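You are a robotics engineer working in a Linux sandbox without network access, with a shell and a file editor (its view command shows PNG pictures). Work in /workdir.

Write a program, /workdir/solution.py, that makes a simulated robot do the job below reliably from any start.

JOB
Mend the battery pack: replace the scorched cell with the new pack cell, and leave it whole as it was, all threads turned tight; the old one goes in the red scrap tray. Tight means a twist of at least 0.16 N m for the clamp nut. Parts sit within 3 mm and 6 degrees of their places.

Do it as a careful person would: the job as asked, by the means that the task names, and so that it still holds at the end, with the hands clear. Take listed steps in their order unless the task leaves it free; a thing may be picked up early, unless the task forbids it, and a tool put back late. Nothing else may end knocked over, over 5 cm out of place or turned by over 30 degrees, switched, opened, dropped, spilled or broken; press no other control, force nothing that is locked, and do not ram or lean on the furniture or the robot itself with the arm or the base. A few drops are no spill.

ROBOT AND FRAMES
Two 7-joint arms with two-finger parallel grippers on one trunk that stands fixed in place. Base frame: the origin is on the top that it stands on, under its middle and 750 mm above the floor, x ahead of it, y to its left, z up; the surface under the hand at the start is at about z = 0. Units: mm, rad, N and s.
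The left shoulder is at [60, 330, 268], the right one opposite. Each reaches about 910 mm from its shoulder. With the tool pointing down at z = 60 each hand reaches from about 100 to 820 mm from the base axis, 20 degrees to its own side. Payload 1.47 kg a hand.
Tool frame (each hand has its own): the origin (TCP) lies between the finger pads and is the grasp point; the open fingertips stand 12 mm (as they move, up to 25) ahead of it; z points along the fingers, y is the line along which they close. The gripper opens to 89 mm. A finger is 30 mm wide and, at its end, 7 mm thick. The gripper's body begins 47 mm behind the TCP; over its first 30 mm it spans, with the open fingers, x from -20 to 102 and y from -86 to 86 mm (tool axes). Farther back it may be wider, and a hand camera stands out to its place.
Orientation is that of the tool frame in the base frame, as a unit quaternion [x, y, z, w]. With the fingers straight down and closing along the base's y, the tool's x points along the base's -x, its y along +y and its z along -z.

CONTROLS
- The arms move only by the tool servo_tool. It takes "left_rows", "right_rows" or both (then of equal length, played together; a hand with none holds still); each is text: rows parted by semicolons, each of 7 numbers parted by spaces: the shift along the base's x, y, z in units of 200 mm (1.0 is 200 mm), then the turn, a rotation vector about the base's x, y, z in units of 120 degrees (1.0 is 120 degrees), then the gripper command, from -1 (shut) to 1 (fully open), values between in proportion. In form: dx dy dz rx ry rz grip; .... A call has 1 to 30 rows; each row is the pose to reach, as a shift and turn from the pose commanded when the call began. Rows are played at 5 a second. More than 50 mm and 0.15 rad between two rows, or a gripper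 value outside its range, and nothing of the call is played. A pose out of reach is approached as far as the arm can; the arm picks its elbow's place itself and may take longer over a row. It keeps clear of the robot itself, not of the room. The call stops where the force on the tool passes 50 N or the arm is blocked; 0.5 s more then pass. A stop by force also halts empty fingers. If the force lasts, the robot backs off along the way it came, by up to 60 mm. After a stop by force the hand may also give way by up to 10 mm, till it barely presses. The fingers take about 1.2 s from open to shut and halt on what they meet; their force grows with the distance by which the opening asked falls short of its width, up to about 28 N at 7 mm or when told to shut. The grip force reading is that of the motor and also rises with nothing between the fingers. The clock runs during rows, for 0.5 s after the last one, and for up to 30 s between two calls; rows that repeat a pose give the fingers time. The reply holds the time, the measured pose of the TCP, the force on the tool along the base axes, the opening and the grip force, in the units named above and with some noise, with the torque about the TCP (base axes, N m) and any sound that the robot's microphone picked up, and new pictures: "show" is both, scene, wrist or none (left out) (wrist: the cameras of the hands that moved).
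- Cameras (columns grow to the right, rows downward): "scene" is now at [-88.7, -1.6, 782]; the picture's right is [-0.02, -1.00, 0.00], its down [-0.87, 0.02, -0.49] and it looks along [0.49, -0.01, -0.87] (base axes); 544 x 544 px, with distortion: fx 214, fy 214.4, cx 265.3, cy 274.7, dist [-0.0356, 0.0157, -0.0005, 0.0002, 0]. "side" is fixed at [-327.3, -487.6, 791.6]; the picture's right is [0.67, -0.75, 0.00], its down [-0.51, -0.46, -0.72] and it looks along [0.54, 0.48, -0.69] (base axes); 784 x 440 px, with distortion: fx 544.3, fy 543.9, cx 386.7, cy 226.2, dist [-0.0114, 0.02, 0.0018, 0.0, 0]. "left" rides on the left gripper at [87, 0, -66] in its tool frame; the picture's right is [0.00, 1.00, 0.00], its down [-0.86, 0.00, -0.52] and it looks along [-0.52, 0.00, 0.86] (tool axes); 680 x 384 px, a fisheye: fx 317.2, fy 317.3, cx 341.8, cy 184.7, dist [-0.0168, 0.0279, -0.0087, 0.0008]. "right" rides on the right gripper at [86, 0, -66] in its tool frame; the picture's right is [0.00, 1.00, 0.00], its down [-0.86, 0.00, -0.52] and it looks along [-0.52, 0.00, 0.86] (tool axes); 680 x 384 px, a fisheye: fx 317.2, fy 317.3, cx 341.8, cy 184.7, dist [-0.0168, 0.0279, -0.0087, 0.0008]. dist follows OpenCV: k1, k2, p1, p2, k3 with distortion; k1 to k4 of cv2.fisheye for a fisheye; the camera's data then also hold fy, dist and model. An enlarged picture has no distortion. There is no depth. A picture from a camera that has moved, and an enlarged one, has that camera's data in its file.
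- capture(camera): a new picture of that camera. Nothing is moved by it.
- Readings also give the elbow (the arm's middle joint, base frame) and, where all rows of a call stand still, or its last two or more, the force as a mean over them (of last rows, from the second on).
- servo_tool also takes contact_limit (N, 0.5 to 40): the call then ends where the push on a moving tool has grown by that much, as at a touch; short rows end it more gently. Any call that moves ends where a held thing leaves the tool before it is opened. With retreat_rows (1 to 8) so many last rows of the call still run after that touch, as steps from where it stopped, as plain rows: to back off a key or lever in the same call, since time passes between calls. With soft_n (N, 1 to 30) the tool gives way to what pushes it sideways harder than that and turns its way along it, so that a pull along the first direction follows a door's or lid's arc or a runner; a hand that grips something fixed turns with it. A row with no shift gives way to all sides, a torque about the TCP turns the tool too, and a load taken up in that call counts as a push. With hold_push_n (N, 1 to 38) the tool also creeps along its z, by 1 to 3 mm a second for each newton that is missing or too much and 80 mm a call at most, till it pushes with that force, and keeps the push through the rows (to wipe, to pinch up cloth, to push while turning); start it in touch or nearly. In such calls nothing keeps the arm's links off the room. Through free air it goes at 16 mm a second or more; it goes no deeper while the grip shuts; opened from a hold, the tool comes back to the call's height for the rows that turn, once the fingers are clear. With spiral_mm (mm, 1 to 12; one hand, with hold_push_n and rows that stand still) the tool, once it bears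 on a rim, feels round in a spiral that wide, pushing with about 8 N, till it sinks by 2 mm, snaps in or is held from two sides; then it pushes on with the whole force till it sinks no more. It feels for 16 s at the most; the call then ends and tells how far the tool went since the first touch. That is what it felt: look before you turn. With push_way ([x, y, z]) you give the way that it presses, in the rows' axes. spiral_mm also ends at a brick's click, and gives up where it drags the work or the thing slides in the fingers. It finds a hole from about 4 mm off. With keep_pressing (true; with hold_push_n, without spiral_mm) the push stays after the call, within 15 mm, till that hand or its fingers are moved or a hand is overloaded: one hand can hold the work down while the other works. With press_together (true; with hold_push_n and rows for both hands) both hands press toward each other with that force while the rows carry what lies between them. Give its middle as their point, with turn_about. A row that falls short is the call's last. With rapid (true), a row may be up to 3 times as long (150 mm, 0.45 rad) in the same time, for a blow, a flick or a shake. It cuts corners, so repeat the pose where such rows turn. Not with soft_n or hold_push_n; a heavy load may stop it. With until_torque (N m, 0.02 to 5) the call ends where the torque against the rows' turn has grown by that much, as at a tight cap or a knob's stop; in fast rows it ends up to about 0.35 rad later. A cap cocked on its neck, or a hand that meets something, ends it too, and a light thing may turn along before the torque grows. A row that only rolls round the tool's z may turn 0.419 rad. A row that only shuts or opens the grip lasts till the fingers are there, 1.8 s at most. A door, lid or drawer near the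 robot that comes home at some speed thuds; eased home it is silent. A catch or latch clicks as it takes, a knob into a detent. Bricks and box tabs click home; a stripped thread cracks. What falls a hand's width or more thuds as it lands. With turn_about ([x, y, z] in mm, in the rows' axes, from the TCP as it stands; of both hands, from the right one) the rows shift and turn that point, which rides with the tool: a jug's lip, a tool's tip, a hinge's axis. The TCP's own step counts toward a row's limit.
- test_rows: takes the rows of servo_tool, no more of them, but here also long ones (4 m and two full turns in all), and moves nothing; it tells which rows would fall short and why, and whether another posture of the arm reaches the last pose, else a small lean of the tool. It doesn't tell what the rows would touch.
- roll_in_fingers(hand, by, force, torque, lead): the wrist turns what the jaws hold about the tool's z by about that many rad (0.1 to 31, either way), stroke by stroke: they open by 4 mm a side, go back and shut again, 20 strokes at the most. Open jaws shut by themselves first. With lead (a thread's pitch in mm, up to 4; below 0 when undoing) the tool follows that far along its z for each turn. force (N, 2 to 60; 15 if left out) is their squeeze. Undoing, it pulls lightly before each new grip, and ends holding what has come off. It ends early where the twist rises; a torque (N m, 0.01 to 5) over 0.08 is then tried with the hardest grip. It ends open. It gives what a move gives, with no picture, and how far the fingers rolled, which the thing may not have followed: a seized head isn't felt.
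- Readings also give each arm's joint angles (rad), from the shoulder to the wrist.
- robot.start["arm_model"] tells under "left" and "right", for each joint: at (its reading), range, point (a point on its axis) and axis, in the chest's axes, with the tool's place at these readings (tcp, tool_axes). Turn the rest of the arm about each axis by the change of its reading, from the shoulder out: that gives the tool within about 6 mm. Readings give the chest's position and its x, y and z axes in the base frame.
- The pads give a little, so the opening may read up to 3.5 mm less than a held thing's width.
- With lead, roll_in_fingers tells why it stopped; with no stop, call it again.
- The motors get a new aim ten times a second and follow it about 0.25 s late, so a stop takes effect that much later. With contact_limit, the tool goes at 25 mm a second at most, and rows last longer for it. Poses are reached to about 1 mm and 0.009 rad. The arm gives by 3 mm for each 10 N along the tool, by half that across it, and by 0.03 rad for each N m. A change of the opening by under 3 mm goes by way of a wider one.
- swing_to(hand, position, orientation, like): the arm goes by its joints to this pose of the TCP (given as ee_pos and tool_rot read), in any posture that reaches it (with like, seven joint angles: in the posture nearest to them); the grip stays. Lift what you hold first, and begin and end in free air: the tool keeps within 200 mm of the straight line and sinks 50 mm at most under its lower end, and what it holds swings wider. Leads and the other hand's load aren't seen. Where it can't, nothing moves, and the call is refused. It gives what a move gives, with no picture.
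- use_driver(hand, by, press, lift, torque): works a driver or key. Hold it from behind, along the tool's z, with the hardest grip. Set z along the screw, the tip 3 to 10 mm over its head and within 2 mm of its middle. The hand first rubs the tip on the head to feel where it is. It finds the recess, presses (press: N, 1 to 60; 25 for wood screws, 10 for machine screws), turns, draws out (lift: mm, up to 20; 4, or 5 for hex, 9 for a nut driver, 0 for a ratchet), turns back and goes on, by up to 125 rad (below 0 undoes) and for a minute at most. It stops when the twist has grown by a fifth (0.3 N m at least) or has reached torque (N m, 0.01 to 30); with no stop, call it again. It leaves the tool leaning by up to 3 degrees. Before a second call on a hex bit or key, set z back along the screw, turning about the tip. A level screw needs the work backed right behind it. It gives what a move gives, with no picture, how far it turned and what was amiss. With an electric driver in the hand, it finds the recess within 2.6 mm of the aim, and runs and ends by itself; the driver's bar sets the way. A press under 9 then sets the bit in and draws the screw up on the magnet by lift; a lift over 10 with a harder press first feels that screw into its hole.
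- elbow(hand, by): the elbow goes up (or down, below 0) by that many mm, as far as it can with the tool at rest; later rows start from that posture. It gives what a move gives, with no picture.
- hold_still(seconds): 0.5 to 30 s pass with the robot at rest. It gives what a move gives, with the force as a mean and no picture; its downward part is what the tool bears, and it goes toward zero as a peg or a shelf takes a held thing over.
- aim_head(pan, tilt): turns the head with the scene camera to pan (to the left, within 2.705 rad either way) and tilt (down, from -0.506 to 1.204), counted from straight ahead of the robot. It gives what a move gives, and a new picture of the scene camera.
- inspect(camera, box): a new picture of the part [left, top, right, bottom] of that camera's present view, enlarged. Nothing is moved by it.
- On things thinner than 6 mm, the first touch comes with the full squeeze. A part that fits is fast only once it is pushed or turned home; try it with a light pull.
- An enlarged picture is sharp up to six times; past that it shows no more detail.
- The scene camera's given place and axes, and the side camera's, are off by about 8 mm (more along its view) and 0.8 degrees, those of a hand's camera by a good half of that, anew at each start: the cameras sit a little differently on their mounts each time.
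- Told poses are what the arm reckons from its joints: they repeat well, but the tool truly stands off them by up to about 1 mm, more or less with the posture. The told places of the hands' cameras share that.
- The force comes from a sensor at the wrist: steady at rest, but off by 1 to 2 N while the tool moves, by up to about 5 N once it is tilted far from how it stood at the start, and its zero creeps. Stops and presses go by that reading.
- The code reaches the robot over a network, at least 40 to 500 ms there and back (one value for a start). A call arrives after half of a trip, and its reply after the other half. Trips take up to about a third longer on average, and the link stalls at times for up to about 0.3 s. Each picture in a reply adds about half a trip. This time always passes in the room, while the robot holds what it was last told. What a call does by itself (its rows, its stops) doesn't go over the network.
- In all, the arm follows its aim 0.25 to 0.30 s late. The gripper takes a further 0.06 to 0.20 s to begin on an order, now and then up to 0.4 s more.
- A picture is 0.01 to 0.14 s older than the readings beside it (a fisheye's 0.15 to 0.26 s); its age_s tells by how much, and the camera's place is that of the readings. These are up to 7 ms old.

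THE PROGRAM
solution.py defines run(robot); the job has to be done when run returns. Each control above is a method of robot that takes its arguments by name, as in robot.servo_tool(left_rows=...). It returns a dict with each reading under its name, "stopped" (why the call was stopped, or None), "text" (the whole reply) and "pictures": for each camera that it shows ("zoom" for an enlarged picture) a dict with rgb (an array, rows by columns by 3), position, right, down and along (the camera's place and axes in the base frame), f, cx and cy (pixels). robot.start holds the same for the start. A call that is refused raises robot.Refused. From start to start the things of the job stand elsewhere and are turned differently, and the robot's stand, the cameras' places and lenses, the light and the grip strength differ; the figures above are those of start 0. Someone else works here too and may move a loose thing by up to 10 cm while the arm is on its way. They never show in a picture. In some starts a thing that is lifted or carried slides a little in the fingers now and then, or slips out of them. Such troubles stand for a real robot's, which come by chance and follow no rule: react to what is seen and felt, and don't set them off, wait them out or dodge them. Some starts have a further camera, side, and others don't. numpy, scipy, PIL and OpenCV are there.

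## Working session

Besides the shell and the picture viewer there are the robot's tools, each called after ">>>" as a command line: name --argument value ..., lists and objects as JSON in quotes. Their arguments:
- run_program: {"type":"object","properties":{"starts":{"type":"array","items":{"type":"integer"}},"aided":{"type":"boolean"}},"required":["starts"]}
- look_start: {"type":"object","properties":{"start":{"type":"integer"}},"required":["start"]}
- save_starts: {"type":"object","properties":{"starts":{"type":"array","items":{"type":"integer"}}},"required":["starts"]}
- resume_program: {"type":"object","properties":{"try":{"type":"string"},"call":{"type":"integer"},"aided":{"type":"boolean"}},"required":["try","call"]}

Start 0 reads:
time: 0.0
left_ee_pos: [398.0, 235.8, 295.6]
left_tool_rot: [0.0, 1.0, 0.0, -0.001]
left_force: [0.0, 0.0, 0.0]
left_torque: [0.0, 0.0, 0.0]
left_gripper_width: 88.8
left_grasp_force: 0.1
left_joint angles: [0.635, -0.457, -0.297, 2.264, -0.134, 1.321, -2.742]
left_elbow: [1.0, 391.9, 552.8]
right_ee_pos: [373.1, -118.3, 353.2]
right_tool_rot: [-0.001, 1.0, 0.0, -0.001]
right_force: [0.0, 0.0, 0.0]
right_torque: [0.0, 0.0, 0.0]
right_gripper_width: 88.8
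right_grasp_force: 0.1
right_joint angles: [1.052, -0.367, -0.368, 2.019, -0.129, 1.466, -2.424]
right_elbow: [46.9, -391.1, 559.0]
chest position: [-0.0, 0.0, 267.8]
chest axes: [[1.0, 0.0004, 0.0], [-0.0004, 1.0, 0.0], [0.0, 0.0, 1.0]]
head pan, tilt: [-0.023, 1.054]
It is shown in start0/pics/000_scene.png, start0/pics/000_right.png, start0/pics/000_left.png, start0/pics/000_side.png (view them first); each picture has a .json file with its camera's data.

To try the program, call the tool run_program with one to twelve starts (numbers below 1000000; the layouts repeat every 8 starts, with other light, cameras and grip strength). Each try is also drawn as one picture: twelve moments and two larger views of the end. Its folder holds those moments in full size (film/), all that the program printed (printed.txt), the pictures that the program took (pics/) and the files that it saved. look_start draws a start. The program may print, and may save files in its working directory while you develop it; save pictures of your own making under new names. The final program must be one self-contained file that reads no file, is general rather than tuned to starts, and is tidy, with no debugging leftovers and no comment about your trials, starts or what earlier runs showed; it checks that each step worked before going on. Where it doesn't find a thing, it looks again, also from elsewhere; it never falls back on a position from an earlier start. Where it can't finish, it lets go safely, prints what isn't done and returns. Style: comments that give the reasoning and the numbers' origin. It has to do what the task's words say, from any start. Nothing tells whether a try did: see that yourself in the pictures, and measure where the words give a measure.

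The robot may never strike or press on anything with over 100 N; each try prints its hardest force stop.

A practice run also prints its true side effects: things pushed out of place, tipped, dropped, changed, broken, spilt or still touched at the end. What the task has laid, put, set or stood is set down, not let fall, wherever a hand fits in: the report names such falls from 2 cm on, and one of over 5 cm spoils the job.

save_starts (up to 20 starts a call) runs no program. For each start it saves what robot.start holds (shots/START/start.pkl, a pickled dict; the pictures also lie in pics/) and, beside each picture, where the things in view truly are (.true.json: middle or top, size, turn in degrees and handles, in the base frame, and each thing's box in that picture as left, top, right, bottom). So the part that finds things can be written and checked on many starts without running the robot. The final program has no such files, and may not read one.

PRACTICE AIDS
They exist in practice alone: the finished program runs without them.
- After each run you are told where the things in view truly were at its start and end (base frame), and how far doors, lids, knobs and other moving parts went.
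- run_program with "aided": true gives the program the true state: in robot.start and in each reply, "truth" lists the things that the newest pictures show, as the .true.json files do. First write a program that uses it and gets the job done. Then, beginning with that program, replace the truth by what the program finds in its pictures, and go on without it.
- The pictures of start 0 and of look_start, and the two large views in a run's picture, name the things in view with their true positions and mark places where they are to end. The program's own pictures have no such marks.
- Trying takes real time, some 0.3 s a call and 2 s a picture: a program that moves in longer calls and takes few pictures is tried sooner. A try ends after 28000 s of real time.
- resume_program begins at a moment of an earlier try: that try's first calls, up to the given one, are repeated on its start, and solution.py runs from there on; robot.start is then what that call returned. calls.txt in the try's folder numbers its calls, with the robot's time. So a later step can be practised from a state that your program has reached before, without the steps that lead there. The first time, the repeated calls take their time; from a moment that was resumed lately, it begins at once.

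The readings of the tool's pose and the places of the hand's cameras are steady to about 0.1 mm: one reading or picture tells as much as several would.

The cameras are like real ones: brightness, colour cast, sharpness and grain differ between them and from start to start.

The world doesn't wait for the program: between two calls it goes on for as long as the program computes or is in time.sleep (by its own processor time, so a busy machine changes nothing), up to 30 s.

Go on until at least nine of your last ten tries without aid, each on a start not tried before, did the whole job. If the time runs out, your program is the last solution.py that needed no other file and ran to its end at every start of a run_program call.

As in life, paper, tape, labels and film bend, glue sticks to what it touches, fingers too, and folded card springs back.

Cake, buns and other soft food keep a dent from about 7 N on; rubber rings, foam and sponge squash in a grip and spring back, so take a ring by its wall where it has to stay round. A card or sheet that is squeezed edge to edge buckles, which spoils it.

```bash
cd /workdir; ls -laR . | head -50; cat start0/pics/*.json; nproc; free -g; python3 -c "import cv2, scipy, numpy; print(cv2.__version__, scipy.__version__, numpy.__version__)"
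```

```text
.:
total 16
drwxr-xr-x  4 agent agent 4096 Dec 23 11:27 .
drwxr-xr-x 22 root  root  4096 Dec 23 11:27 ..
drwxr-xr-x  2 agent agent 4096 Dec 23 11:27 pics
drwxr-xr-x  3 agent agent 4096 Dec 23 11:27 start0

./pics:
total 8
drwxr-xr-x 2 agent agent 4096 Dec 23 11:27 .
drwxr-xr-x 4 agent agent 4096 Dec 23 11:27 ..

./start0:
total 12
drwxr-xr-x 3 agent agent 4096 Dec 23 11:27 .
drwxr-xr-x 4 agent agent 4096 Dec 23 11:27 ..
drwxr-xr-x 2 agent agent 4096 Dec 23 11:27 pics

./start0/pics:
total 1636
drwxr-xr-x 2 agent agent   4096 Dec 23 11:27 .
drwxr-xr-x 3 agent agent   4096 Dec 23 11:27 ..
-rw-r--r-- 1 agent agent    266 Jan  1  1970 000_left.json
-rw-r--r-- 1 agent agent 368641 Jan  1  1970 000_left.png
-rw-r--r-- 1 agent agent    268 Jan  1  1970 000_right.json
-rw-r--r-- 1 agent agent 413185 Jan  1  1970 000_right.png
-rw-r--r-- 1 agent agent    274 Jan  1  1970 000_scene.json
-rw-r--r-- 1 agent agent 370413 Jan  1  1970 000_scene.png
-rw-r--r-- 1 agent agent    269 Jan  1  1970 000_side.json
-rw-r--r-- 1 agent agent 489258 Jan  1  1970 000_side.png
{"position": [311.0, 236.4, 361.7], "right": [0.0, 1.0, 0.0005], "down": [0.8569, -0.0003, 0.5155], "along": [0.5155, 0.0005, -0.8569], "f": 317.2, "cx": 341.8, "cy": 184.7, "fy": 317.3, "dist": [-0.0168, 0.0279, -0.0087, 0.0008], "model": "fisheye", "age_s": 0.235}{"position": [286.6, -118.8, 420.2], "right": [-0.0006, 1.0, 0.0006], "down": [0.857, 0.0002, 0.5154], "along": [0.5154, 0.0008, -0.857], "f": 317.2, "cx": 341.8, "cy": 184.7, "fy": 317.3, "dist": [-0.0168, 0.0279, -0.0087, 0.0008], "model": "fisheye", "age_s": 0.217}{"position": [-88.7, -1.6, 782.0], "right": [-0.0226, -0.9997, 0.0], "down": [-0.8696, 0.0196, -0.4934], "along": [0.4933, -0.0111, -0.8698], "f": 214.0, "cx": 265.3, "cy": 274.7, "fy": 214.4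, "dist": [-0.0356, 0.0157, -0.0005, 0.0002, 0], "model": "radial", "age_s": 0.125}{"position": [-327.3, -487.6, 791.6], "right": [0.6667, -0.7453, 0.0], "down": [-0.5141, -0.4598, -0.7241], "along": [0.5397, 0.4828, -0.6897], "f": 544.3, "cx": 386.7, "cy": 226.2, "fy": 543.9, "dist": [-0.0114, 0.02, 0.0018, 0.0, 0], "model": "radial", "age_s": 0.12}2
               total        used        free      shared  buff/cache   available
Mem:               3           0           3           0           0           3
Swap:              0           0           0
4.12.0 1.16.1 2.3.5
```

View /workdir/start0/pics/000_scene.png

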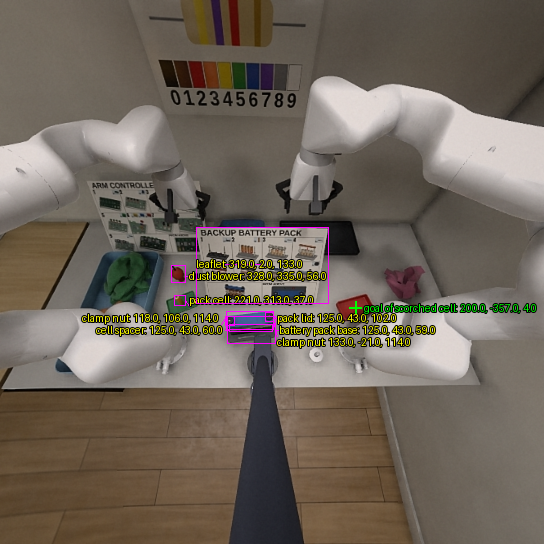

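View /workdir/start0/pics/000_right.png

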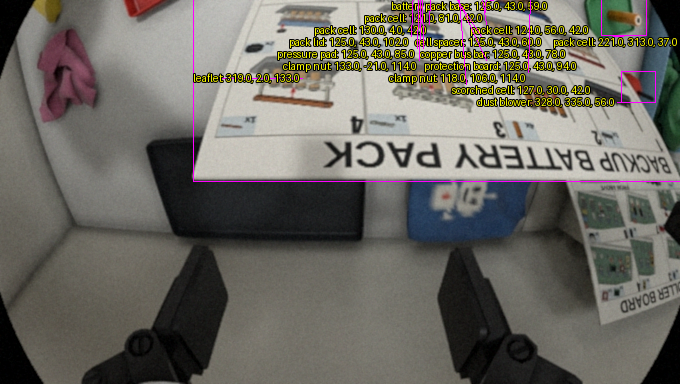

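View /workdir/start0/pics/000_left.png

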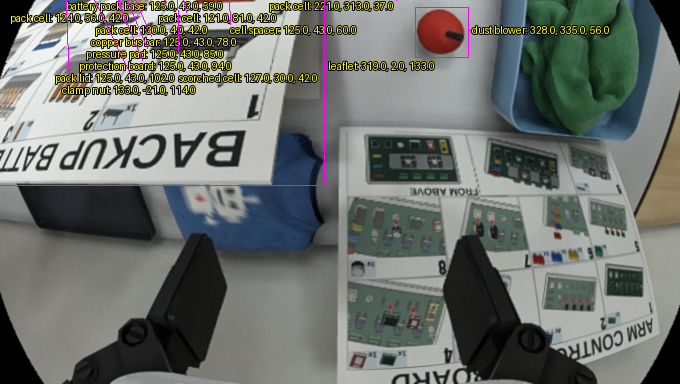

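View /workdir/start0/pics/000_side.png

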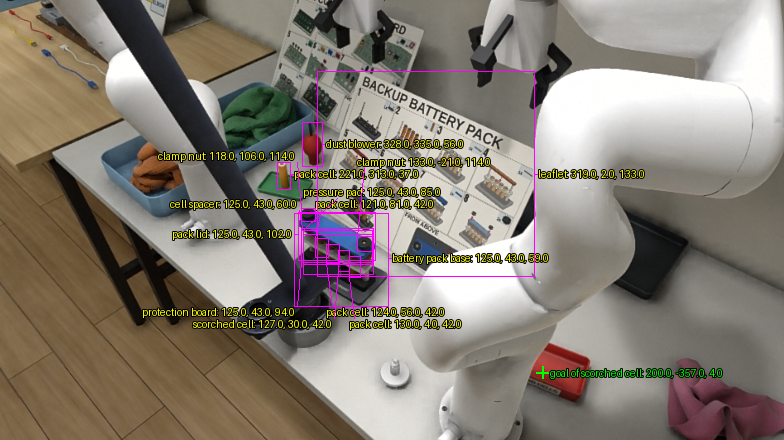

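>>> save_starts --starts '[0,1,2,3,4,5,6,7,8,9,10,11,12,13,14,15]'

```text
shots/0: start.pkl, pics/000_scene.true.json, pics/000_right.true.json, pics/000_left.true.json, pics/000_side.true.json
shots/1: start.pkl, pics/000_scene.true.json, pics/000_right.true.json, pics/000_left.true.json, pics/000_side.true.json
start 2: the simulator could not run this start; take another
shots/3: start.pkl, pics/000_scene.true.json, pics/000_right.true.json, pics/000_left.true.json, pics/000_side.true.json
shots/4: start.pkl, pics/000_scene.true.json, pics/000_right.true.json, pics/000_left.true.json, pics/000_side.true.json
shots/5: start.pkl, pics/000_scene.true.json, pics/000_right.true.json, pics/000_left.true.json, pics/000_side.true.json
shots/6: start.pkl, pics/000_scene.true.json, pics/000_right.true.json, pics/000_left.true.json, pics/000_side.true.json
shots/7: start.pkl, pics/000_scene.true.json, pics/000_right.true.json, pics/000_left.true.json, pics/000_side.true.json
shots/8: start.pkl, pics/000_scene.true.json, pics/000_right.true.json, pics/000_left.true.json, pics/000_side.true.json
shots/9: start.pkl, pics/000_scene.true.json, pics/000_right.true.json, pics/000_left.true.json, pics/000_side.true.json
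shots/10: start.pkl, pics/000_scene.true.json, pics/000_right.true.json, pics/000_left.true.json, pics/000_side.true.json
shots/11: start.pkl, pics/000_scene.true.json, pics/000_right.true.json, pics/000_left.true.json, pics/000_side.true.json
shots/12: start.pkl, pics/000_scene.true.json, pics/000_right.true.json, pics/000_left.true.json, pics/000_side.true.json
shots/13: start.pkl, pics/000_scene.true.json, pics/000_right.true.json, pics/000_left.true.json, pics/000_side.true.json
shots/14: start.pkl, pics/000_scene.true.json, pics/000_right.true.json, pics/000_left.true.json, pics/000_side.true.json
shots/15: start.pkl, pics/000_scene.true.json, pics/000_right.true.json, pics/000_left.true.json, pics/000_side.true.json
```

```bash
cd /workdir; ls shots/0 shots/0/pics; cat shots/0/pics/000_side.true.json; echo; python3 -c "
import pickle
d=pickle.load(open('shots/0/start.pkl','rb'))
for k,v in d.items():
    if k=='pictures':
        for c,p in v.items(): print(c,{a:(b if a!='rgb' else b.shape) for a,b in p.items()})
    else: print(k,v)
"
```

```text
shots/0:
pics
start.pkl

shots/0/pics:
000_left.json
000_left.png
000_left.true.json
000_right.json
000_right.png
000_right.true.json
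000_scene.json
000_scene.png
000_scene.true.json
000_side.json
000_side.png
000_side.true.json
{"time_s": 0.0, "things": [{"name": "battery pack base", "centre": [125.0, 43.0, 59.0], "size": [170.0, 90.0, 118.0], "yaw": -83.0, "tilt": 0, "foot_top_z": [0.0, 118.0], "box": [294, 213, 388, 306]}, {"name": "pack cell", "centre": [121.0, 81.0, 42.0], "size": [18.0, 18.0, 65.0], "yaw": -83.0, "tilt": 0, "foot_top_z": [10.0, 75.0], "box": [315, 238, 328, 257]}, {"name": "pack cell", "centre": [124.0, 56.0, 42.0], "size": [18.0, 18.0, 65.0], "yaw": -83.0, "tilt": 0, "foot_top_z": [10.0, 75.0], "box": [326, 244, 339, 263]}, {"name": "pack cell", "centre": [221.0, 313.0, 37.0], "size": [18.0, 18.0, 65.0], "yaw": -66.0, "tilt": 0, "foot_top_z": [4.0, 69.0], "box": [277, 162, 290, 189]}, {"name": "pack cell", "centre": [130.0, 4.0, 42.0], "size": [18.0, 18.0, 65.0], "yaw": -83.0, "tilt": 0, "foot_top_z": [10.0, 75.0], "box": [349, 256, 360, 277]}, {"name": "cell spacer", "centre": [125.0, 43.0, 60.0], "size": [146.0, 34.0, 8.0], "yaw": -83.0, "tilt": 0, "foot_top_z": [56.0, 64.0], "box": [303, 234, 373, 274]}, {"name": "copper bus bar", "centre": [125.0, 43.0, 78.0], "size": [146.0, 18.0, 6.0], "yaw": -83.0, "tilt": 0, "foot_top_z": [75.0, 81.0]}, {"name": "pressure pad", "centre": [125.0, 43.0, 85.0], "size": [146.0, 26.0, 8.0], "yaw": -83.0, "tilt": 0, "foot_top_z": [81.0, 89.0], "box": [303, 230, 372, 264]}, {"name": "protection board", "centre": [125.0, 43.0, 94.0], "size": [146.0, 34.0, 11.0], "yaw": -83.0, "tilt": 0, "foot_top_z": [89.0, 100.0], "box": [301, 228, 373, 262]}, {"name": "pack lid", "centre": [125.0, 43.0, 102.0], "size": [150.0, 40.0, 10.0], "yaw": -83.0, "tilt": 0, "foot_top_z": [97.0, 107.0], "box": [298, 212, 375, 260]}, {"name": "clamp nut", "centre": [118.0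, 106.0, 114.0], "size": [26.0, 26.0, 15.0], "yaw": -83.0, "tilt": 0, "foot_top_z": [107.0, 122.0], "box": [301, 208, 315, 221]}, {"name": "clamp nut", "centre": [133.0, -21.0, 114.0], "size": [26.0, 26.0, 15.0], "yaw": -83.0, "tilt": 0, "foot_top_z": [107.0, 122.0], "box": [357, 236, 372, 251]}, {"name": "scorched cell", "centre": [127.0, 30.0, 42.0], "size": [18.0, 18.0, 65.0], "yaw": -83.0, "tilt": 0, "foot_top_z": [10.0, 75.0], "box": [338, 250, 349, 271]}, {"name": "red scrap tray", "top": [200.0, -357.0, 4.0], "size": [122.0, 68.0], "yaw": -75.0}, {"name": "dust blower", "centre": [328.0, 335.0, 56.0], "size": [47.0, 47.0, 112.0], "yaw": -85.0, "tilt": 0, "foot_top_z": [0.0, 112.0], "box": [302, 122, 322, 166]}, {"name": "leaflet", "centre": [319.0, 2.0, 133.0], "size": [420.0, 193.0, 265.0], "yaw": -90.0, "tilt": 0, "foot_top_z": [0.0, 265.0], "box": [317, 71, 534, 276]}]}
stopped None
text time: 0.0
left_ee_pos: [398.0, 235.8, 295.6]
left_tool_rot: [0.0, 1.0, 0.0, -0.001]
left_force: [0.0, 0.0, 0.0]
left_torque: [0.0, 0.0, 0.0]
left_gripper_width: 88.8
left_grasp_force: 0.1
left_joint angles: [0.635, -0.457, -0.297, 2.264, -0.134, 1.321, -2.742]
left_elbow: [1.0, 391.9, 552.8]
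right_ee_pos: [373.1, -118.3, 353.2]
right_tool_rot: [-0.001, 1.0, 0.0, -0.001]
right_force: [0.0, 0.0, 0.0]
right_torque: [0.0, 0.0, 0.0]
right_gripper_width: 88.8
right_grasp_force: 0.1
right_joint angles: [1.052, -0.367, -0.368, 2.019, -0.129, 1.466, -2.424]
right_elbow: [46.9, -391.1, 559.0]
chest position: [-0.0, 0.0, 267.8]
chest axes: [[1.0, 0.0004, 0.0], [-0.0004, 1.0, 0.0], [0.0, 0.0, 1.0]]
head pan, tilt: [-0.023, 1.054]
time 0.0
left_ee_pos [398.0, 235.8, 295.6]
left_tool_rot [0.0, 1.0, 0.0, -0.001]
left_force [0.0, 0.0, 0.0]
left_torque [0.0, 0.0, 0.0]
left_gripper_width 88.8
left_grasp_force 0.1
left_joint angles [0.635, -0.457, -0.297, 2.264, -0.134, 1.321, -2.742]
left_elbow [1.0, 391.9, 552.8]
right_ee_pos [373.1, -118.3, 353.2]
right_tool_rot [-0.001, 1.0, 0.0, -0.001]
right_force [0.0, 0.0, 0.0]
right_torque [0.0, 0.0, 0.0]
right_gripper_width 88.8
right_grasp_force 0.1
right_joint angles [1.052, -0.367, -0.368, 2.019, -0.129, 1.466, -2.424]
right_elbow [46.9, -391.1, 559.0]
chest position [-0.0, 0.0, 267.8]
chest axes [[1.0, 0.0004, 0.0], [-0.0004, 1.0, 0.0], [0.0, 0.0, 1.0]]
head pan, tilt [-0.023, 1.054]
scene {'position': array([-88.7,  -1.6, 782. ]), 'right': array([-0.0226, -0.9997,  0.    ]), 'down': array([-0.8696,  0.0196, -0.4934]), 'along': array([ 0.4933, -0.0111, -0.8698]), 'f': 214.0, 'cx': 265.3, 'cy': 274.7, 'fy': 214.4, 'dist': array([-0.0356,  0.0157, -0.0005,  0.0002,  0.    ]), 'model': 'radial', 'age_s': 0.125, 'rgb': (544, 544, 3)}
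right {'position': array([ 286.6, -118.8,  420.2]), 'right': array([-6.e-04,  1.e+00,  6.e-04]), 'down': array([8.570e-01, 2.000e-04, 5.154e-01]), 'along': array([ 5.154e-01,  8.000e-04, -8.570e-01]), 'f': 317.2, 'cx': 341.8, 'cy': 184.7, 'fy': 317.3, 'dist': array([-0.0168,  0.0279, -0.0087,  0.0008]), 'model': 'fisheye', 'age_s': 0.217, 'rgb': (384, 680, 3)}
left {'position': array([311. , 236.4, 361.7]), 'right': array([0.e+00, 1.e+00, 5.e-04]), 'down': array([ 8.569e-01, -3.000e-04,  5.155e-01]), 'along': array([ 5.155e-01,  5.000e-04, -8.569e-01]), 'f': 317.2, 'cx': 341.8, 'cy': 184.7, 'fy': 317.3, 'dist': array([-0.0168,  0.0279, -0.0087,  0.0008]), 'model': 'fisheye', 'age_s': 0.235, 'rgb': (384, 680, 3)}
side {'position': array([-327.3, -487.6,  791.6]), 'right': array([ 0.6667, -0.7453,  0.    ]), 'down': array([-0.5141, -0.4598, -0.7241]), 'along': array([ 0.5397,  0.4828, -0.6897]), 'f': 544.3, 'cx': 386.7, 'cy': 226.2, 'fy': 543.9, 'dist': array([-0.0114,  0.02  ,  0.0018,  0.    ,  0.    ]), 'model': 'radial', 'age_s': 0.12, 'rgb': (440, 784, 3)}
arm_model {'left': {'at': [0.63495, -0.4578, -0.29723, 2.26387, -0.13404, 1.32139, -2.74139], 'range': [[-3.05433, 3.05433], [-2.02458, 2.05949], [-3.05433, 3.05433], [-0.05236, 3.15905], [-3.05433, 3.05433], [-1.65806, 3.10669], [-3.05433, 3.05433]], 'point': [[60.0, 330.0, 0.0], [60.0, 330.0, 0.0], [-44.2, 406.8, 262.9], [1.1, 392.5, 285.1], [328.3, 265.3, 274.5], [328.3, 265.3, 274.5], [398.2, 235.8, 177.4]], 'axis': [[0.0, 0.0, -1.0], [0.5931, 0.8051, 0.0], [0.3558, -0.2621, -0.8971], [0.3556, 0.9256, -0.1294], [-0.8922, 0.3774, 0.2481], [0.3896, 0.921, 0.0001], [0.0011, -0.0005, 1.0]], 'slides': [False, False, False, False, False, False, False], 'tcp': [398.0, 235.8, 27.6], 'tool_axes': [[-1.0, -0.0001, 0.0011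], [-0.0001, 1.0, 0.0005], [-0.0011, 0.0005, -1.0]]}, 'right': {'at': [1.05156, -0.36617, -0.36896, 2.01987, -0.12915, 1.46695, -2.42391], 'range': [[-3.05433, 3.05433], [-2.02458, 2.05949], [-3.05433, 3.05433], [-0.05236, 3.15905], [-3.05433, 3.05433], [-1.65806, 3.10669], [-3.05433, 3.05433]], 'point': [[60.0, -330.0, 0.0], [60.0, -330.0, 0.0], [7.9, -421.1, 273.6], [47.1, -390.8, 291.1], [316.1, -168.8, 331.8], [316.1, -168.8, 331.8], [373.2, -118.7, 234.7]], 'axis': [[0.0, 0.0, 1.0], [-0.8682, 0.4962, 0.0], [-0.1777, -0.3109, 0.9337], [-0.6427, 0.7552, 0.1292], [0.7485, 0.6549, -0.1045], [-0.6584, 0.7527, 0.0011], [-0.0013, 0.0003, -1.0]], 'slides': [False, False, False, False, False, False, False], 'tcp': [373.0, -118.7, 84.9], 'tool_axes': [[-1.0, -0.0011, 0.0013], [-0.0011, 1.0, 0.0003], [-0.0013, 0.0003, -1.0]]}}
```

```bash
cd /workdir; cat > summ.py <<'E'
import json,glob,pickle,os,sys
for s in sorted(int(x) for x in os.listdir('shots')):
    if len(sys.argv)>1 and s<int(sys.argv[1]): continue
    things={}
    for f in glob.glob(f'shots/{s}/pics/*.true.json'):
        for t in json.load(open(f))['things']:
            c=t.get('centre',t.get('top'))
            things[(t['name'],tuple(c))]=t
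    if not things: continue
    d=pickle.load(open(f'shots/{s}/start.pkl','rb'))
    print('==',s,list(d['pictures']),d['left_ee_pos'],d['right_ee_pos'],d['chest position'],d['head pan, tilt'],d['pictures']['scene']['position'])
    for (n,c),t in sorted(things.items()):
        print('   ',n,c,t['size'],t['yaw'],t.get('foot_top_z'))
E
python3 summ.py
```

```text
== 0 ['scene', 'right', 'left', 'side'] [398.0, 235.8, 295.6] [373.1, -118.3, 353.2] [-0.0, 0.0, 267.8] [-0.023, 1.054] [-88.7  -1.6 782. ]
    battery pack base (125.0, 43.0, 59.0) [170.0, 90.0, 118.0] -83.0 [0.0, 118.0]
    cell spacer (125.0, 43.0, 60.0) [146.0, 34.0, 8.0] -83.0 [56.0, 64.0]
    clamp nut (118.0, 106.0, 114.0) [26.0, 26.0, 15.0] -83.0 [107.0, 122.0]
    clamp nut (133.0, -21.0, 114.0) [26.0, 26.0, 15.0] -83.0 [107.0, 122.0]
    copper bus bar (125.0, 43.0, 78.0) [146.0, 18.0, 6.0] -83.0 [75.0, 81.0]
    dust blower (328.0, 335.0, 56.0) [47.0, 47.0, 112.0] -85.0 [0.0, 112.0]
    leaflet (319.0, 2.0, 133.0) [420.0, 193.0, 265.0] -90.0 [0.0, 265.0]
    pack cell (121.0, 81.0, 42.0) [18.0, 18.0, 65.0] -83.0 [10.0, 75.0]
    pack cell (124.0, 56.0, 42.0) [18.0, 18.0, 65.0] -83.0 [10.0, 75.0]
    pack cell (130.0, 4.0, 42.0) [18.0, 18.0, 65.0] -83.0 [10.0, 75.0]
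    pack cell (221.0, 313.0, 37.0) [18.0, 18.0, 65.0] -66.0 [4.0, 69.0]
    pack lid (125.0, 43.0, 102.0) [150.0, 40.0, 10.0] -83.0 [97.0, 107.0]
    pressure pad (125.0, 43.0, 85.0) [146.0, 26.0, 8.0] -83.0 [81.0, 89.0]
    protection board (125.0, 43.0, 94.0) [146.0, 34.0, 11.0] -83.0 [89.0, 100.0]
    red scrap tray (200.0, -357.0, 4.0) [122.0, 68.0] -75.0 None
    scorched cell (127.0, 30.0, 42.0) [18.0, 18.0, 65.0] -83.0 [10.0, 75.0]
== 1 ['scene', 'right', 'left', 'side'] [380.9, 263.9, 293.9] [387.0, -62.7, 305.6] [0.0, -0.2, 267.9] [-0.143, 1.222] [-102.8   -8.2  771.2]
    battery pack base (131.0, 45.0, 59.0) [170.0, 90.0, 118.0] -83.0 [0.0, 118.0]
    cell spacer (131.0, 45.0, 60.0) [146.0, 34.0, 8.0] -83.0 [56.0, 64.0]
    clamp nut (123.0, 108.0, 114.0) [26.0, 26.0, 15.0] -83.0 [107.0, 122.0]
    clamp nut (139.0, -19.0, 114.0) [26.0, 26.0, 15.0] -83.0 [107.0, 122.0]
    copper bus bar (131.0, 45.0, 78.0) [146.0, 18.0, 6.0] -83.0 [75.0, 81.0]
    dust blower (328.0, 335.0, 56.0) [47.0, 47.0, 112.0] -85.0 [0.0, 112.0]
    leaflet (318.0, 15.0, 133.0) [420.0, 193.0, 265.0] -90.0 [0.0, 265.0]
    pack cell (126.0, 83.0, 42.0) [18.0, 18.0, 65.0] -83.0 [10.0, 75.0]
    pack cell (129.0, 58.0, 42.0) [18.0, 18.0, 65.0] -83.0 [10.0, 75.0]
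    pack cell (136.0, 6.0, 42.0) [18.0, 18.0, 65.0] -83.0 [10.0, 75.0]
    pack cell (170.0, 326.0, 37.0) [18.0, 18.0, 65.0] -86.0 [4.0, 69.0]
    pack lid (131.0, 45.0, 102.0) [150.0, 40.0, 10.0] -83.0 [97.0, 107.0]
    pressure pad (131.0, 45.0, 85.0) [146.0, 26.0, 8.0] -83.0 [81.0, 89.0]
    protection board (131.0, 45.0, 94.0) [146.0, 34.0, 11.0] -83.0 [89.0, 100.0]
    red scrap tray (189.0, -347.0, 4.0) [122.0, 68.0] -124.0 None
    scorched cell (132.0, 32.0, 42.0) [18.0, 18.0, 65.0] -83.0 [10.0, 75.0]
== 3 ['scene', 'right', 'left', 'side'] [442.1, 137.0, 282.7] [417.6, -199.8, 275.3] [0.1, 0.0, 267.9] [-0.024, 1.236] [-103.3   -1.4  770.4]
    battery pack base (108.0, -10.0, 59.0) [170.0, 90.0, 118.0] -89.0 [0.0, 118.0]
    cell spacer (108.0, -10.0, 60.0) [146.0, 34.0, 8.0] -89.0 [56.0, 64.0]
    clamp nut (106.0, 54.0, 114.0) [26.0, 26.0, 15.0] -89.0 [107.0, 122.0]
    clamp nut (110.0, -74.0, 114.0) [26.0, 26.0, 15.0] -89.0 [107.0, 122.0]
    copper bus bar (108.0, -10.0, 78.0) [146.0, 18.0, 6.0] -89.0 [75.0, 81.0]
    folded t-shirt (540.0, 98.0, 31.0) [189.0, 229.0, 21.0] 1.0 [21.0, 42.0]
    leaflet (301.0, -9.0, 133.0) [420.0, 193.0, 265.0] -89.0 [0.0, 265.0]
    pack cell (107.0, 29.0, 42.0) [18.0, 18.0, 65.0] -89.0 [10.0, 75.0]
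    pack cell (108.0, 3.0, 42.0) [18.0, 18.0, 65.0] -89.0 [10.0, 75.0]
    pack cell (109.0, -49.0, 42.0) [18.0, 18.0, 65.0] -89.0 [10.0, 75.0]
    pack cell (201.0, 337.0, 37.0) [18.0, 18.0, 65.0] -112.0 [4.0, 69.0]
    pack lid (108.0, -10.0, 102.0) [150.0, 40.0, 10.0] -89.0 [97.0, 107.0]
    pressure pad (108.0, -10.0, 85.0) [146.0, 26.0, 8.0] -89.0 [81.0, 89.0]
    protection board (108.0, -10.0, 94.0) [146.0, 34.0, 11.0] -89.0 [89.0, 100.0]
    red scrap tray (204.0, -347.0, 4.0) [122.0, 68.0] -64.0 None
    scorched cell (108.0, -23.0, 42.0) [18.0, 18.0, 65.0] -89.0 [10.0, 75.0]
== 4 ['scene', 'right', 'left', 'side'] [446.1, 357.3, 297.6] [384.8, -73.1, 353.0] [0.0, 0.2, 267.8] [-0.086, 1.122] [-94.1  -5.6 777.3]
    battery pack base (136.0, 47.0, 59.0) [170.0, 90.0, 118.0] -99.0 [0.0, 118.0]
    cell spacer (136.0, 47.0, 60.0) [146.0, 34.0, 8.0] -99.0 [56.0, 64.0]
    clamp nut (126.0, -16.0, 114.0) [26.0, 26.0, 15.0] -99.0 [107.0, 122.0]
    clamp nut (146.0, 110.0, 114.0) [26.0, 26.0, 15.0] -99.0 [107.0, 122.0]
    copper bus bar (136.0, 47.0, 78.0) [146.0, 18.0, 6.0] -99.0 [75.0, 81.0]
    dust blower (328.0, 335.0, 56.0) [47.0, 47.0, 112.0] -85.0 [0.0, 112.0]
    leaflet (547.0, 445.0, 133.0) [420.0, 193.0, 265.0] -90.0 [0.0, 265.0]
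    pack cell (130.0, 9.0, 42.0) [18.0, 18.0, 65.0] -99.0 [10.0, 75.0]
    pack cell (138.0, 60.0, 42.0) [18.0, 18.0, 65.0] -99.0 [10.0, 75.0]
    pack cell (142.0, 86.0, 42.0) [18.0, 18.0, 65.0] -99.0 [10.0, 75.0]
    pack cell (219.0, 300.0, 37.0) [18.0, 18.0, 65.0] -82.0 [4.0, 69.0]
    pack lid (136.0, 47.0, 102.0) [150.0, 40.0, 10.0] -99.0 [97.0, 107.0]
    pressure pad (136.0, 47.0, 85.0) [146.0, 26.0, 8.0] -99.0 [81.0, 89.0]
    protection board (136.0, 47.0, 94.0) [146.0, 34.0, 11.0] -99.0 [89.0, 100.0]
    red scrap tray (183.0, -311.0, 4.0) [122.0, 68.0] -97.0 None
    scorched cell (134.0, 34.0, 42.0) [18.0, 18.0, 65.0] -99.0 [10.0, 75.0]
== 5 ['scene', 'right', 'left', 'side'] [400.2, 232.6, 282.9] [382.2, -85.7, 350.9] [-0.1, -0.1, 267.9] [-0.04, 1.183] [-98.9  -2.5 773.3]
    battery pack base (143.0, 35.0, 59.0) [170.0, 90.0, 118.0] -93.0 [0.0, 118.0]
    cell spacer (143.0, 35.0, 60.0) [146.0, 34.0, 8.0] -93.0 [56.0, 64.0]
    clamp nut (140.0, -29.0, 114.0) [26.0, 26.0, 15.0] -93.0 [107.0, 122.0]
    clamp nut (146.0, 99.0, 114.0) [26.0, 26.0, 15.0] -93.0 [107.0, 122.0]
    copper bus bar (143.0, 35.0, 78.0) [146.0, 18.0, 6.0] -93.0 [75.0, 81.0]
    dust blower (328.0, 335.0, 56.0) [47.0, 47.0, 112.0] -85.0 [0.0, 112.0]
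    leaflet (318.0, 15.0, 133.0) [420.0, 193.0, 265.0] -90.0 [0.0, 265.0]
    pack cell (141.0, -4.0, 42.0) [18.0, 18.0, 65.0] -93.0 [10.0, 75.0]
    pack cell (144.0, 48.0, 42.0) [18.0, 18.0, 65.0] -93.0 [10.0, 75.0]
    pack cell (145.0, 74.0, 42.0) [18.0, 18.0, 65.0] -93.0 [10.0, 75.0]
    pack cell (226.0, 306.0, 37.0) [18.0, 18.0, 65.0] -77.0 [4.0, 69.0]
    pack lid (143.0, 35.0, 102.0) [150.0, 40.0, 10.0] -93.0 [97.0, 107.0]
    pressure pad (143.0, 35.0, 85.0) [146.0, 26.0, 8.0] -93.0 [81.0, 89.0]
    protection board (143.0, 35.0, 94.0) [146.0, 34.0, 11.0] -93.0 [89.0, 100.0]
    red scrap tray (225.0, -331.0, 4.0) [122.0, 68.0] -59.0 None
    scorched cell (143.0, 22.0, 42.0) [18.0, 18.0, 65.0] -93.0 [10.0, 75.0]
== 6 ['scene', 'right', 'left', 'side'] [445.8, 253.5, 316.6] [378.8, -96.9, 306.8] [-0.1, 0.0, 268.0] [-0.068, 1.213] [-101.6   -4.1  771.7]
    battery pack base (131.0, 42.0, 59.0) [170.0, 90.0, 118.0] -96.0 [0.0, 118.0]
    cell spacer (131.0, 42.0, 60.0) [146.0, 34.0, 8.0] -96.0 [56.0, 64.0]
    clamp nut (124.0, -22.0, 114.0) [26.0, 26.0, 15.0] -96.0 [107.0, 122.0]
    clamp nut (137.0, 105.0, 114.0) [26.0, 26.0, 15.0] -96.0 [107.0, 122.0]
    copper bus bar (131.0, 42.0, 78.0) [146.0, 18.0, 6.0] -96.0 [75.0, 81.0]
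    dust blower (328.0, 335.0, 56.0) [47.0, 47.0, 112.0] -85.0 [0.0, 112.0]
    leaflet (318.0, 15.0, 133.0) [420.0, 193.0, 265.0] -90.0 [0.0, 265.0]
    pack cell (127.0, 3.0, 42.0) [18.0, 18.0, 65.0] -96.0 [10.0, 75.0]
    pack cell (132.0, 55.0, 42.0) [18.0, 18.0, 65.0] -96.0 [10.0, 75.0]
    pack cell (135.0, 80.0, 42.0) [18.0, 18.0, 65.0] -96.0 [10.0, 75.0]
    pack cell (224.0, 338.0, 37.0) [18.0, 18.0, 65.0] -88.0 [4.0, 69.0]
    pack lid (131.0, 42.0, 102.0) [150.0, 40.0, 10.0] -96.0 [97.0, 107.0]
    pressure pad (131.0, 42.0, 85.0) [146.0, 26.0, 8.0] -96.0 [81.0, 89.0]
    protection board (131.0, 42.0, 94.0) [146.0, 34.0, 11.0] -96.0 [89.0, 100.0]
    red scrap tray (200.0, -299.0, 4.0) [122.0, 68.0] -116.0 None
    scorched cell (129.0, 29.0, 42.0) [18.0, 18.0, 65.0] -96.0 [10.0, 75.0]
== 7 ['scene', 'right', 'left', 'side'] [358.8, 156.4, 337.8] [425.2, -182.1, 290.4] [-0.1, -0.1, 268.1] [-0.101, 1.201] [-100.6   -6.   772.4]
    battery pack base (125.0, 14.0, 59.0) [170.0, 90.0, 118.0] -82.0 [0.0, 118.0]
    cell spacer (125.0, 14.0, 60.0) [146.0, 34.0, 8.0] -82.0 [56.0, 64.0]
    clamp nut (117.0, 77.0, 114.0) [26.0, 26.0, 15.0] -82.0 [107.0, 122.0]
    clamp nut (133.0, -50.0, 114.0) [26.0, 26.0, 15.0] -82.0 [107.0, 122.0]
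    cloth tray (543.0, -255.0, 11.0) [350.0, 190.0, 22.0] -90.0 [0.0, 22.0]
    copper bus bar (125.0, 14.0, 78.0) [146.0, 18.0, 6.0] -82.0 [75.0, 81.0]
    leaflet (318.0, 15.0, 133.0) [420.0, 193.0, 265.0] -90.0 [0.0, 265.0]
    pack cell (120.0, 53.0, 42.0) [18.0, 18.0, 65.0] -82.0 [10.0, 75.0]
    pack cell (123.0, 27.0, 42.0) [18.0, 18.0, 65.0] -82.0 [10.0, 75.0]
    pack cell (130.0, -25.0, 42.0) [18.0, 18.0, 65.0] -82.0 [10.0, 75.0]
    pack cell (170.0, 324.0, 37.0) [18.0, 18.0, 65.0] -109.0 [4.0, 69.0]
    pack lid (125.0, 14.0, 102.0) [150.0, 40.0, 10.0] -82.0 [97.0, 107.0]
    pressure pad (125.0, 14.0, 85.0) [146.0, 26.0, 8.0] -82.0 [81.0, 89.0]
    protection board (125.0, 14.0, 94.0) [146.0, 34.0, 11.0] -82.0 [89.0, 100.0]
    red scrap tray (223.0, -371.0, 4.0) [122.0, 68.0] -105.0 None
    scorched cell (127.0, 1.0, 42.0) [18.0, 18.0, 65.0] -82.0 [10.0, 75.0]
== 8 ['scene', 'right', 'left', 'side'] [371.7, 274.5, 302.3] [382.3, -84.3, 298.7] [0.2, -0.0, 268.2] [-0.117, 1.194] [-100.2   -7.   772.7]
    battery pack base (125.0, 43.0, 59.0) [170.0, 90.0, 118.0] -83.0 [0.0, 118.0]
    cell spacer (125.0, 43.0, 60.0) [146.0, 34.0, 8.0] -83.0 [56.0, 64.0]
    clamp nut (118.0, 106.0, 114.0) [26.0, 26.0, 15.0] -83.0 [107.0, 122.0]
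    clamp nut (133.0, -21.0, 114.0) [26.0, 26.0, 15.0] -83.0 [107.0, 122.0]
    copper bus bar (125.0, 43.0, 78.0) [146.0, 18.0, 6.0] -83.0 [75.0, 81.0]
    dust blower (328.0, 335.0, 56.0) [47.0, 47.0, 112.0] -85.0 [0.0, 112.0]
    leaflet (319.0, 2.0, 133.0) [420.0, 193.0, 265.0] -90.0 [0.0, 265.0]
    pack cell (121.0, 81.0, 42.0) [18.0, 18.0, 65.0] -83.0 [10.0, 75.0]
    pack cell (124.0, 56.0, 42.0) [18.0, 18.0, 65.0] -83.0 [10.0, 75.0]
    pack cell (130.0, 4.0, 42.0) [18.0, 18.0, 65.0] -83.0 [10.0, 75.0]
    pack cell (221.0, 313.0, 37.0) [18.0, 18.0, 65.0] -66.0 [4.0, 69.0]
    pack lid (125.0, 43.0, 102.0) [150.0, 40.0, 10.0] -83.0 [97.0, 107.0]
    pressure pad (125.0, 43.0, 85.0) [146.0, 26.0, 8.0] -83.0 [81.0, 89.0]
    protection board (125.0, 43.0, 94.0) [146.0, 34.0, 11.0] -83.0 [89.0, 100.0]
    red scrap tray (200.0, -357.0, 4.0) [122.0, 68.0] -75.0 None
    scorched cell (127.0, 30.0, 42.0) [18.0, 18.0, 65.0] -83.0 [10.0, 75.0]
== 9 ['scene', 'right', 'left', 'side'] [383.4, 259.3, 319.5] [449.7, -108.6, 284.5] [0.1, 0.1, 268.0] [-0.126, 1.201] [-100.7   -7.4  772.4]
    battery pack base (131.0, 45.0, 59.0) [170.0, 90.0, 118.0] -83.0 [0.0, 118.0]
    cell spacer (131.0, 45.0, 60.0) [146.0, 34.0, 8.0] -83.0 [56.0, 64.0]
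    clamp nut (123.0, 108.0, 114.0) [26.0, 26.0, 15.0] -83.0 [107.0, 122.0]
    clamp nut (139.0, -19.0, 114.0) [26.0, 26.0, 15.0] -83.0 [107.0, 122.0]
    copper bus bar (131.0, 45.0, 78.0) [146.0, 18.0, 6.0] -83.0 [75.0, 81.0]
    dust blower (328.0, 335.0, 56.0) [47.0, 47.0, 112.0] -85.0 [0.0, 112.0]
    leaflet (318.0, 15.0, 133.0) [420.0, 193.0, 265.0] -90.0 [0.0, 265.0]
    pack cell (126.0, 83.0, 42.0) [18.0, 18.0, 65.0] -83.0 [10.0, 75.0]
    pack cell (129.0, 58.0, 42.0) [18.0, 18.0, 65.0] -83.0 [10.0, 75.0]
    pack cell (136.0, 6.0, 42.0) [18.0, 18.0, 65.0] -83.0 [10.0, 75.0]
    pack cell (170.0, 326.0, 37.0) [18.0, 18.0, 65.0] -86.0 [4.0, 69.0]
    pack lid (131.0, 45.0, 102.0) [150.0, 40.0, 10.0] -83.0 [97.0, 107.0]
    pressure pad (131.0, 45.0, 85.0) [146.0, 26.0, 8.0] -83.0 [81.0, 89.0]
    protection board (131.0, 45.0, 94.0) [146.0, 34.0, 11.0] -83.0 [89.0, 100.0]
    red scrap tray (189.0, -347.0, 4.0) [122.0, 68.0] -124.0 None
    scorched cell (132.0, 32.0, 42.0) [18.0, 18.0, 65.0] -83.0 [10.0, 75.0]
== 10 ['scene', 'right', 'left', 'side'] [399.7, 233.5, 320.3] [383.5, -79.9, 352.0] [-0.0, -0.0, 268.0] [-0.073, 1.201] [-100.4   -4.4  772.4]
    battery pack base (139.0, 31.0, 59.0) [170.0, 90.0, 118.0] -95.0 [0.0, 118.0]
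    cell spacer (139.0, 31.0, 60.0) [146.0, 34.0, 8.0] -95.0 [56.0, 64.0]
    clamp nut (133.0, -33.0, 114.0) [26.0, 26.0, 15.0] -95.0 [107.0, 122.0]
    clamp nut (145.0, 95.0, 114.0) [26.0, 26.0, 15.0] -95.0 [107.0, 122.0]
    copper bus bar (139.0, 31.0, 78.0) [146.0, 18.0, 6.0] -95.0 [75.0, 81.0]
    dust blower (328.0, 335.0, 56.0) [47.0, 47.0, 112.0] -85.0 [0.0, 112.0]
    leaflet (318.0, 15.0, 133.0) [420.0, 193.0, 265.0] -90.0 [0.0, 265.0]
    pack cell (135.0, -8.0, 42.0) [18.0, 18.0, 65.0] -95.0 [10.0, 75.0]
    pack cell (140.0, 44.0, 42.0) [18.0, 18.0, 65.0] -95.0 [10.0, 75.0]
    pack cell (142.0, 70.0, 42.0) [18.0, 18.0, 65.0] -95.0 [10.0, 75.0]
    pack cell (200.0, 304.0, 37.0) [18.0, 18.0, 65.0] -57.0 [4.0, 69.0]
    pack lid (139.0, 31.0, 102.0) [150.0, 40.0, 10.0] -95.0 [97.0, 107.0]
    pressure pad (139.0, 31.0, 85.0) [146.0, 26.0, 8.0] -95.0 [81.0, 89.0]
    protection board (139.0, 31.0, 94.0) [146.0, 34.0, 11.0] -95.0 [89.0, 100.0]
    red scrap tray (210.0, -330.0, 4.0) [122.0, 68.0] -106.0 None
    scorched cell (137.0, 18.0, 42.0) [18.0, 18.0, 65.0] -95.0 [10.0, 75.0]
== 11 ['scene', 'right', 'left', 'side'] [375.1, 111.4, 334.4] [402.4, -227.4, 293.1] [0.2, 0.0, 267.9] [-0.03, 1.201] [-100.3   -1.8  772.4]
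    battery pack base (108.0, -10.0, 59.0) [170.0, 90.0, 118.0] -89.0 [0.0, 118.0]
    cell spacer (108.0, -10.0, 60.0) [146.0, 34.0, 8.0] -89.0 [56.0, 64.0]
    clamp nut (106.0, 54.0, 114.0) [26.0, 26.0, 15.0] -89.0 [107.0, 122.0]
    clamp nut (110.0, -74.0, 114.0) [26.0, 26.0, 15.0] -89.0 [107.0, 122.0]
    cloth tray (543.0, -255.0, 11.0) [350.0, 190.0, 22.0] -90.0 [0.0, 22.0]
    copper bus bar (108.0, -10.0, 78.0) [146.0, 18.0, 6.0] -89.0 [75.0, 81.0]
    leaflet (301.0, -9.0, 133.0) [420.0, 193.0, 265.0] -89.0 [0.0, 265.0]
    pack cell (107.0, 29.0, 42.0) [18.0, 18.0, 65.0] -89.0 [10.0, 75.0]
    pack cell (108.0, 3.0, 42.0) [18.0, 18.0, 65.0] -89.0 [10.0, 75.0]
    pack cell (109.0, -49.0, 42.0) [18.0, 18.0, 65.0] -89.0 [10.0, 75.0]
    pack cell (201.0, 337.0, 37.0) [18.0, 18.0, 65.0] -112.0 [4.0, 69.0]
    pack lid (108.0, -10.0, 102.0) [150.0, 40.0, 10.0] -89.0 [97.0, 107.0]
    pressure pad (108.0, -10.0, 85.0) [146.0, 26.0, 8.0] -89.0 [81.0, 89.0]
    protection board (108.0, -10.0, 94.0) [146.0, 34.0, 11.0] -89.0 [89.0, 100.0]
    red scrap tray (204.0, -347.0, 4.0) [122.0, 68.0] -64.0 None
    scorched cell (108.0, -23.0, 42.0) [18.0, 18.0, 65.0] -89.0 [10.0, 75.0]
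== 12 ['scene', 'right', 'left', 'side'] [393.4, 244.8, 322.9] [387.3, -57.6, 337.4] [0.1, -0.3, 267.9] [-0.068, 1.241] [-103.9   -3.8  770.1]
    battery pack base (136.0, 47.0, 59.0) [170.0, 90.0, 118.0] -99.0 [0.0, 118.0]
    cell spacer (136.0, 47.0, 60.0) [146.0, 34.0, 8.0] -99.0 [56.0, 64.0]
    clamp nut (126.0, -16.0, 114.0) [26.0, 26.0, 15.0] -99.0 [107.0, 122.0]
    clamp nut (146.0, 110.0, 114.0) [26.0, 26.0, 15.0] -99.0 [107.0, 122.0]
    copper bus bar (136.0, 47.0, 78.0) [146.0, 18.0, 6.0] -99.0 [75.0, 81.0]
    dust blower (328.0, 335.0, 56.0) [47.0, 47.0, 112.0] -85.0 [0.0, 112.0]
    leaflet (318.0, 15.0, 133.0) [420.0, 193.0, 265.0] -90.0 [0.0, 265.0]
    pack cell (130.0, 9.0, 42.0) [18.0, 18.0, 65.0] -99.0 [10.0, 75.0]
    pack cell (138.0, 60.0, 42.0) [18.0, 18.0, 65.0] -99.0 [10.0, 75.0]
    pack cell (142.0, 86.0, 42.0) [18.0, 18.0, 65.0] -99.0 [10.0, 75.0]
    pack cell (219.0, 300.0, 37.0) [18.0, 18.0, 65.0] -82.0 [4.0, 69.0]
    pack lid (136.0, 47.0, 102.0) [150.0, 40.0, 10.0] -99.0 [97.0, 107.0]
    pressure pad (136.0, 47.0, 85.0) [146.0, 26.0, 8.0] -99.0 [81.0, 89.0]
    protection board (136.0, 47.0, 94.0) [146.0, 34.0, 11.0] -99.0 [89.0, 100.0]
    red scrap tray (183.0, -311.0, 4.0) [122.0, 68.0] -97.0 None
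    scorched cell (134.0, 34.0, 42.0) [18.0, 18.0, 65.0] -99.0 [10.0, 75.0]
== 13 ['scene', 'right', 'left', 'side'] [414.7, 284.0, 284.4] [381.9, -84.4, 363.3] [0.0, -0.1, 267.9] [0.002, 1.201] [-1.003e+02  1.000e-01  7.724e+02]
    battery pack base (143.0, 35.0, 59.0) [170.0, 90.0, 118.0] -93.0 [0.0, 118.0]
    cell spacer (143.0, 35.0, 60.0) [146.0, 34.0, 8.0] -93.0 [56.0, 64.0]
    clamp nut (140.0, -29.0, 114.0) [26.0, 26.0, 15.0] -93.0 [107.0, 122.0]
    clamp nut (146.0, 99.0, 114.0) [26.0, 26.0, 15.0] -93.0 [107.0, 122.0]
    copper bus bar (143.0, 35.0, 78.0) [146.0, 18.0, 6.0] -93.0 [75.0, 81.0]
    dust blower (328.0, 335.0, 56.0) [47.0, 47.0, 112.0] -85.0 [0.0, 112.0]
    leaflet (547.0, 445.0, 133.0) [420.0, 193.0, 265.0] -90.0 [0.0, 265.0]
    pack cell (141.0, -4.0, 42.0) [18.0, 18.0, 65.0] -93.0 [10.0, 75.0]
    pack cell (144.0, 48.0, 42.0) [18.0, 18.0, 65.0] -93.0 [10.0, 75.0]
    pack cell (145.0, 74.0, 42.0) [18.0, 18.0, 65.0] -93.0 [10.0, 75.0]
    pack cell (226.0, 306.0, 37.0) [18.0, 18.0, 65.0] -77.0 [4.0, 69.0]
    pack lid (143.0, 35.0, 102.0) [150.0, 40.0, 10.0] -93.0 [97.0, 107.0]
    pressure pad (143.0, 35.0, 85.0) [146.0, 26.0, 8.0] -93.0 [81.0, 89.0]
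    protection board (143.0, 35.0, 94.0) [146.0, 34.0, 11.0] -93.0 [89.0, 100.0]
    red scrap tray (225.0, -331.0, 4.0) [122.0, 68.0] -59.0 None
    scorched cell (143.0, 22.0, 42.0) [18.0, 18.0, 65.0] -93.0 [10.0, 75.0]
== 14 ['scene', 'right', 'left', 'side'] [389.7, 249.2, 328.4] [383.1, -81.0, 311.5] [-0.2, 0.1, 268.0] [0.017, 1.225] [-102.5    1.1  770.9]
    battery pack base (131.0, 42.0, 59.0) [170.0, 90.0, 118.0] -96.0 [0.0, 118.0]
    cell spacer (131.0, 42.0, 60.0) [146.0, 34.0, 8.0] -96.0 [56.0, 64.0]
    clamp nut (124.0, -22.0, 114.0) [26.0, 26.0, 15.0] -96.0 [107.0, 122.0]
    clamp nut (137.0, 105.0, 114.0) [26.0, 26.0, 15.0] -96.0 [107.0, 122.0]
    copper bus bar (131.0, 42.0, 78.0) [146.0, 18.0, 6.0] -96.0 [75.0, 81.0]
    dust blower (328.0, 335.0, 56.0) [47.0, 47.0, 112.0] -85.0 [0.0, 112.0]
    leaflet (318.0, 15.0, 133.0) [420.0, 193.0, 265.0] -90.0 [0.0, 265.0]
    pack cell (127.0, 3.0, 42.0) [18.0, 18.0, 65.0] -96.0 [10.0, 75.0]
    pack cell (132.0, 54.0, 42.0) [18.0, 18.0, 65.0] -96.0 [10.0, 75.0]
    pack cell (135.0, 80.0, 42.0) [18.0, 18.0, 65.0] -96.0 [10.0, 75.0]
    pack cell (225.0, 338.0, 37.0) [18.0, 18.0, 65.0] -88.0 [4.0, 69.0]
    pack lid (131.0, 42.0, 102.0) [150.0, 40.0, 10.0] -96.0 [97.0, 107.0]
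    pressure pad (131.0, 42.0, 85.0) [146.0, 26.0, 8.0] -96.0 [81.0, 89.0]
    protection board (131.0, 42.0, 94.0) [146.0, 34.0, 11.0] -96.0 [89.0, 100.0]
    red scrap tray (200.0, -300.0, 4.0) [122.0, 68.0] -116.0 None
    scorched cell (129.0, 29.0, 42.0) [18.0, 18.0, 65.0] -96.0 [10.0, 75.0]
== 15 ['scene', 'right', 'left', 'side'] [416.6, 200.2, 309.8] [362.4, -148.0, 313.0] [-0.0, -0.1, 268.0] [-0.049, 1.201] [-100.3   -3.   772.5]
    battery pack base (125.0, 14.0, 59.0) [170.0, 90.0, 118.0] -82.0 [0.0, 118.0]
    cell spacer (125.0, 14.0, 60.0) [146.0, 34.0, 8.0] -82.0 [56.0, 64.0]
    clamp nut (117.0, 77.0, 114.0) [26.0, 26.0, 15.0] -82.0 [107.0, 122.0]
    clamp nut (133.0, -50.0, 114.0) [26.0, 26.0, 15.0] -82.0 [107.0, 122.0]
    copper bus bar (125.0, 14.0, 78.0) [146.0, 18.0, 6.0] -82.0 [75.0, 81.0]
    dust blower (328.0, 335.0, 56.0) [47.0, 47.0, 112.0] -85.0 [0.0, 112.0]
    leaflet (318.0, 15.0, 133.0) [420.0, 193.0, 265.0] -90.0 [0.0, 265.0]
    pack cell (120.0, 53.0, 42.0) [18.0, 18.0, 65.0] -82.0 [10.0, 75.0]
    pack cell (123.0, 27.0, 42.0) [18.0, 18.0, 65.0] -82.0 [10.0, 75.0]
    pack cell (130.0, -25.0, 42.0) [18.0, 18.0, 65.0] -82.0 [10.0, 75.0]
    pack cell (170.0, 324.0, 37.0) [18.0, 18.0, 65.0] -109.0 [4.0, 69.0]
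    pack lid (125.0, 14.0, 102.0) [150.0, 40.0, 10.0] -82.0 [97.0, 107.0]
    pressure pad (125.0, 14.0, 85.0) [146.0, 26.0, 8.0] -82.0 [81.0, 89.0]
    protection board (125.0, 14.0, 94.0) [146.0, 34.0, 11.0] -82.0 [89.0, 100.0]
    red scrap tray (223.0, -371.0, 4.0) [122.0, 68.0] -105.0 None
    scorched cell (127.0, 1.0, 42.0) [18.0, 18.0, 65.0] -82.0 [10.0, 75.0]
```

```bash
cd /workdir; python3 -c "
from PIL import Image
ims=[Image.open(f'shots/{s}/pics/000_scene.png').crop((60,170,480,420)).resize((840,500),Image.LANCZOS) for s in [0,1,10,3,4,5,6,7]]
W=Image.new('RGB',(1680,2000))
for i,m in enumerate(ims): W.paste(m,((i%2)*840,(i//2)*500))
W.save('m.png')
im=Image.open('shots/0/pics/000_side.png').crop((240,60,600,400)).resize((1440,1360),Image.LANCZOS); im.save('m2.png')
"
```

```text
(no output)
```

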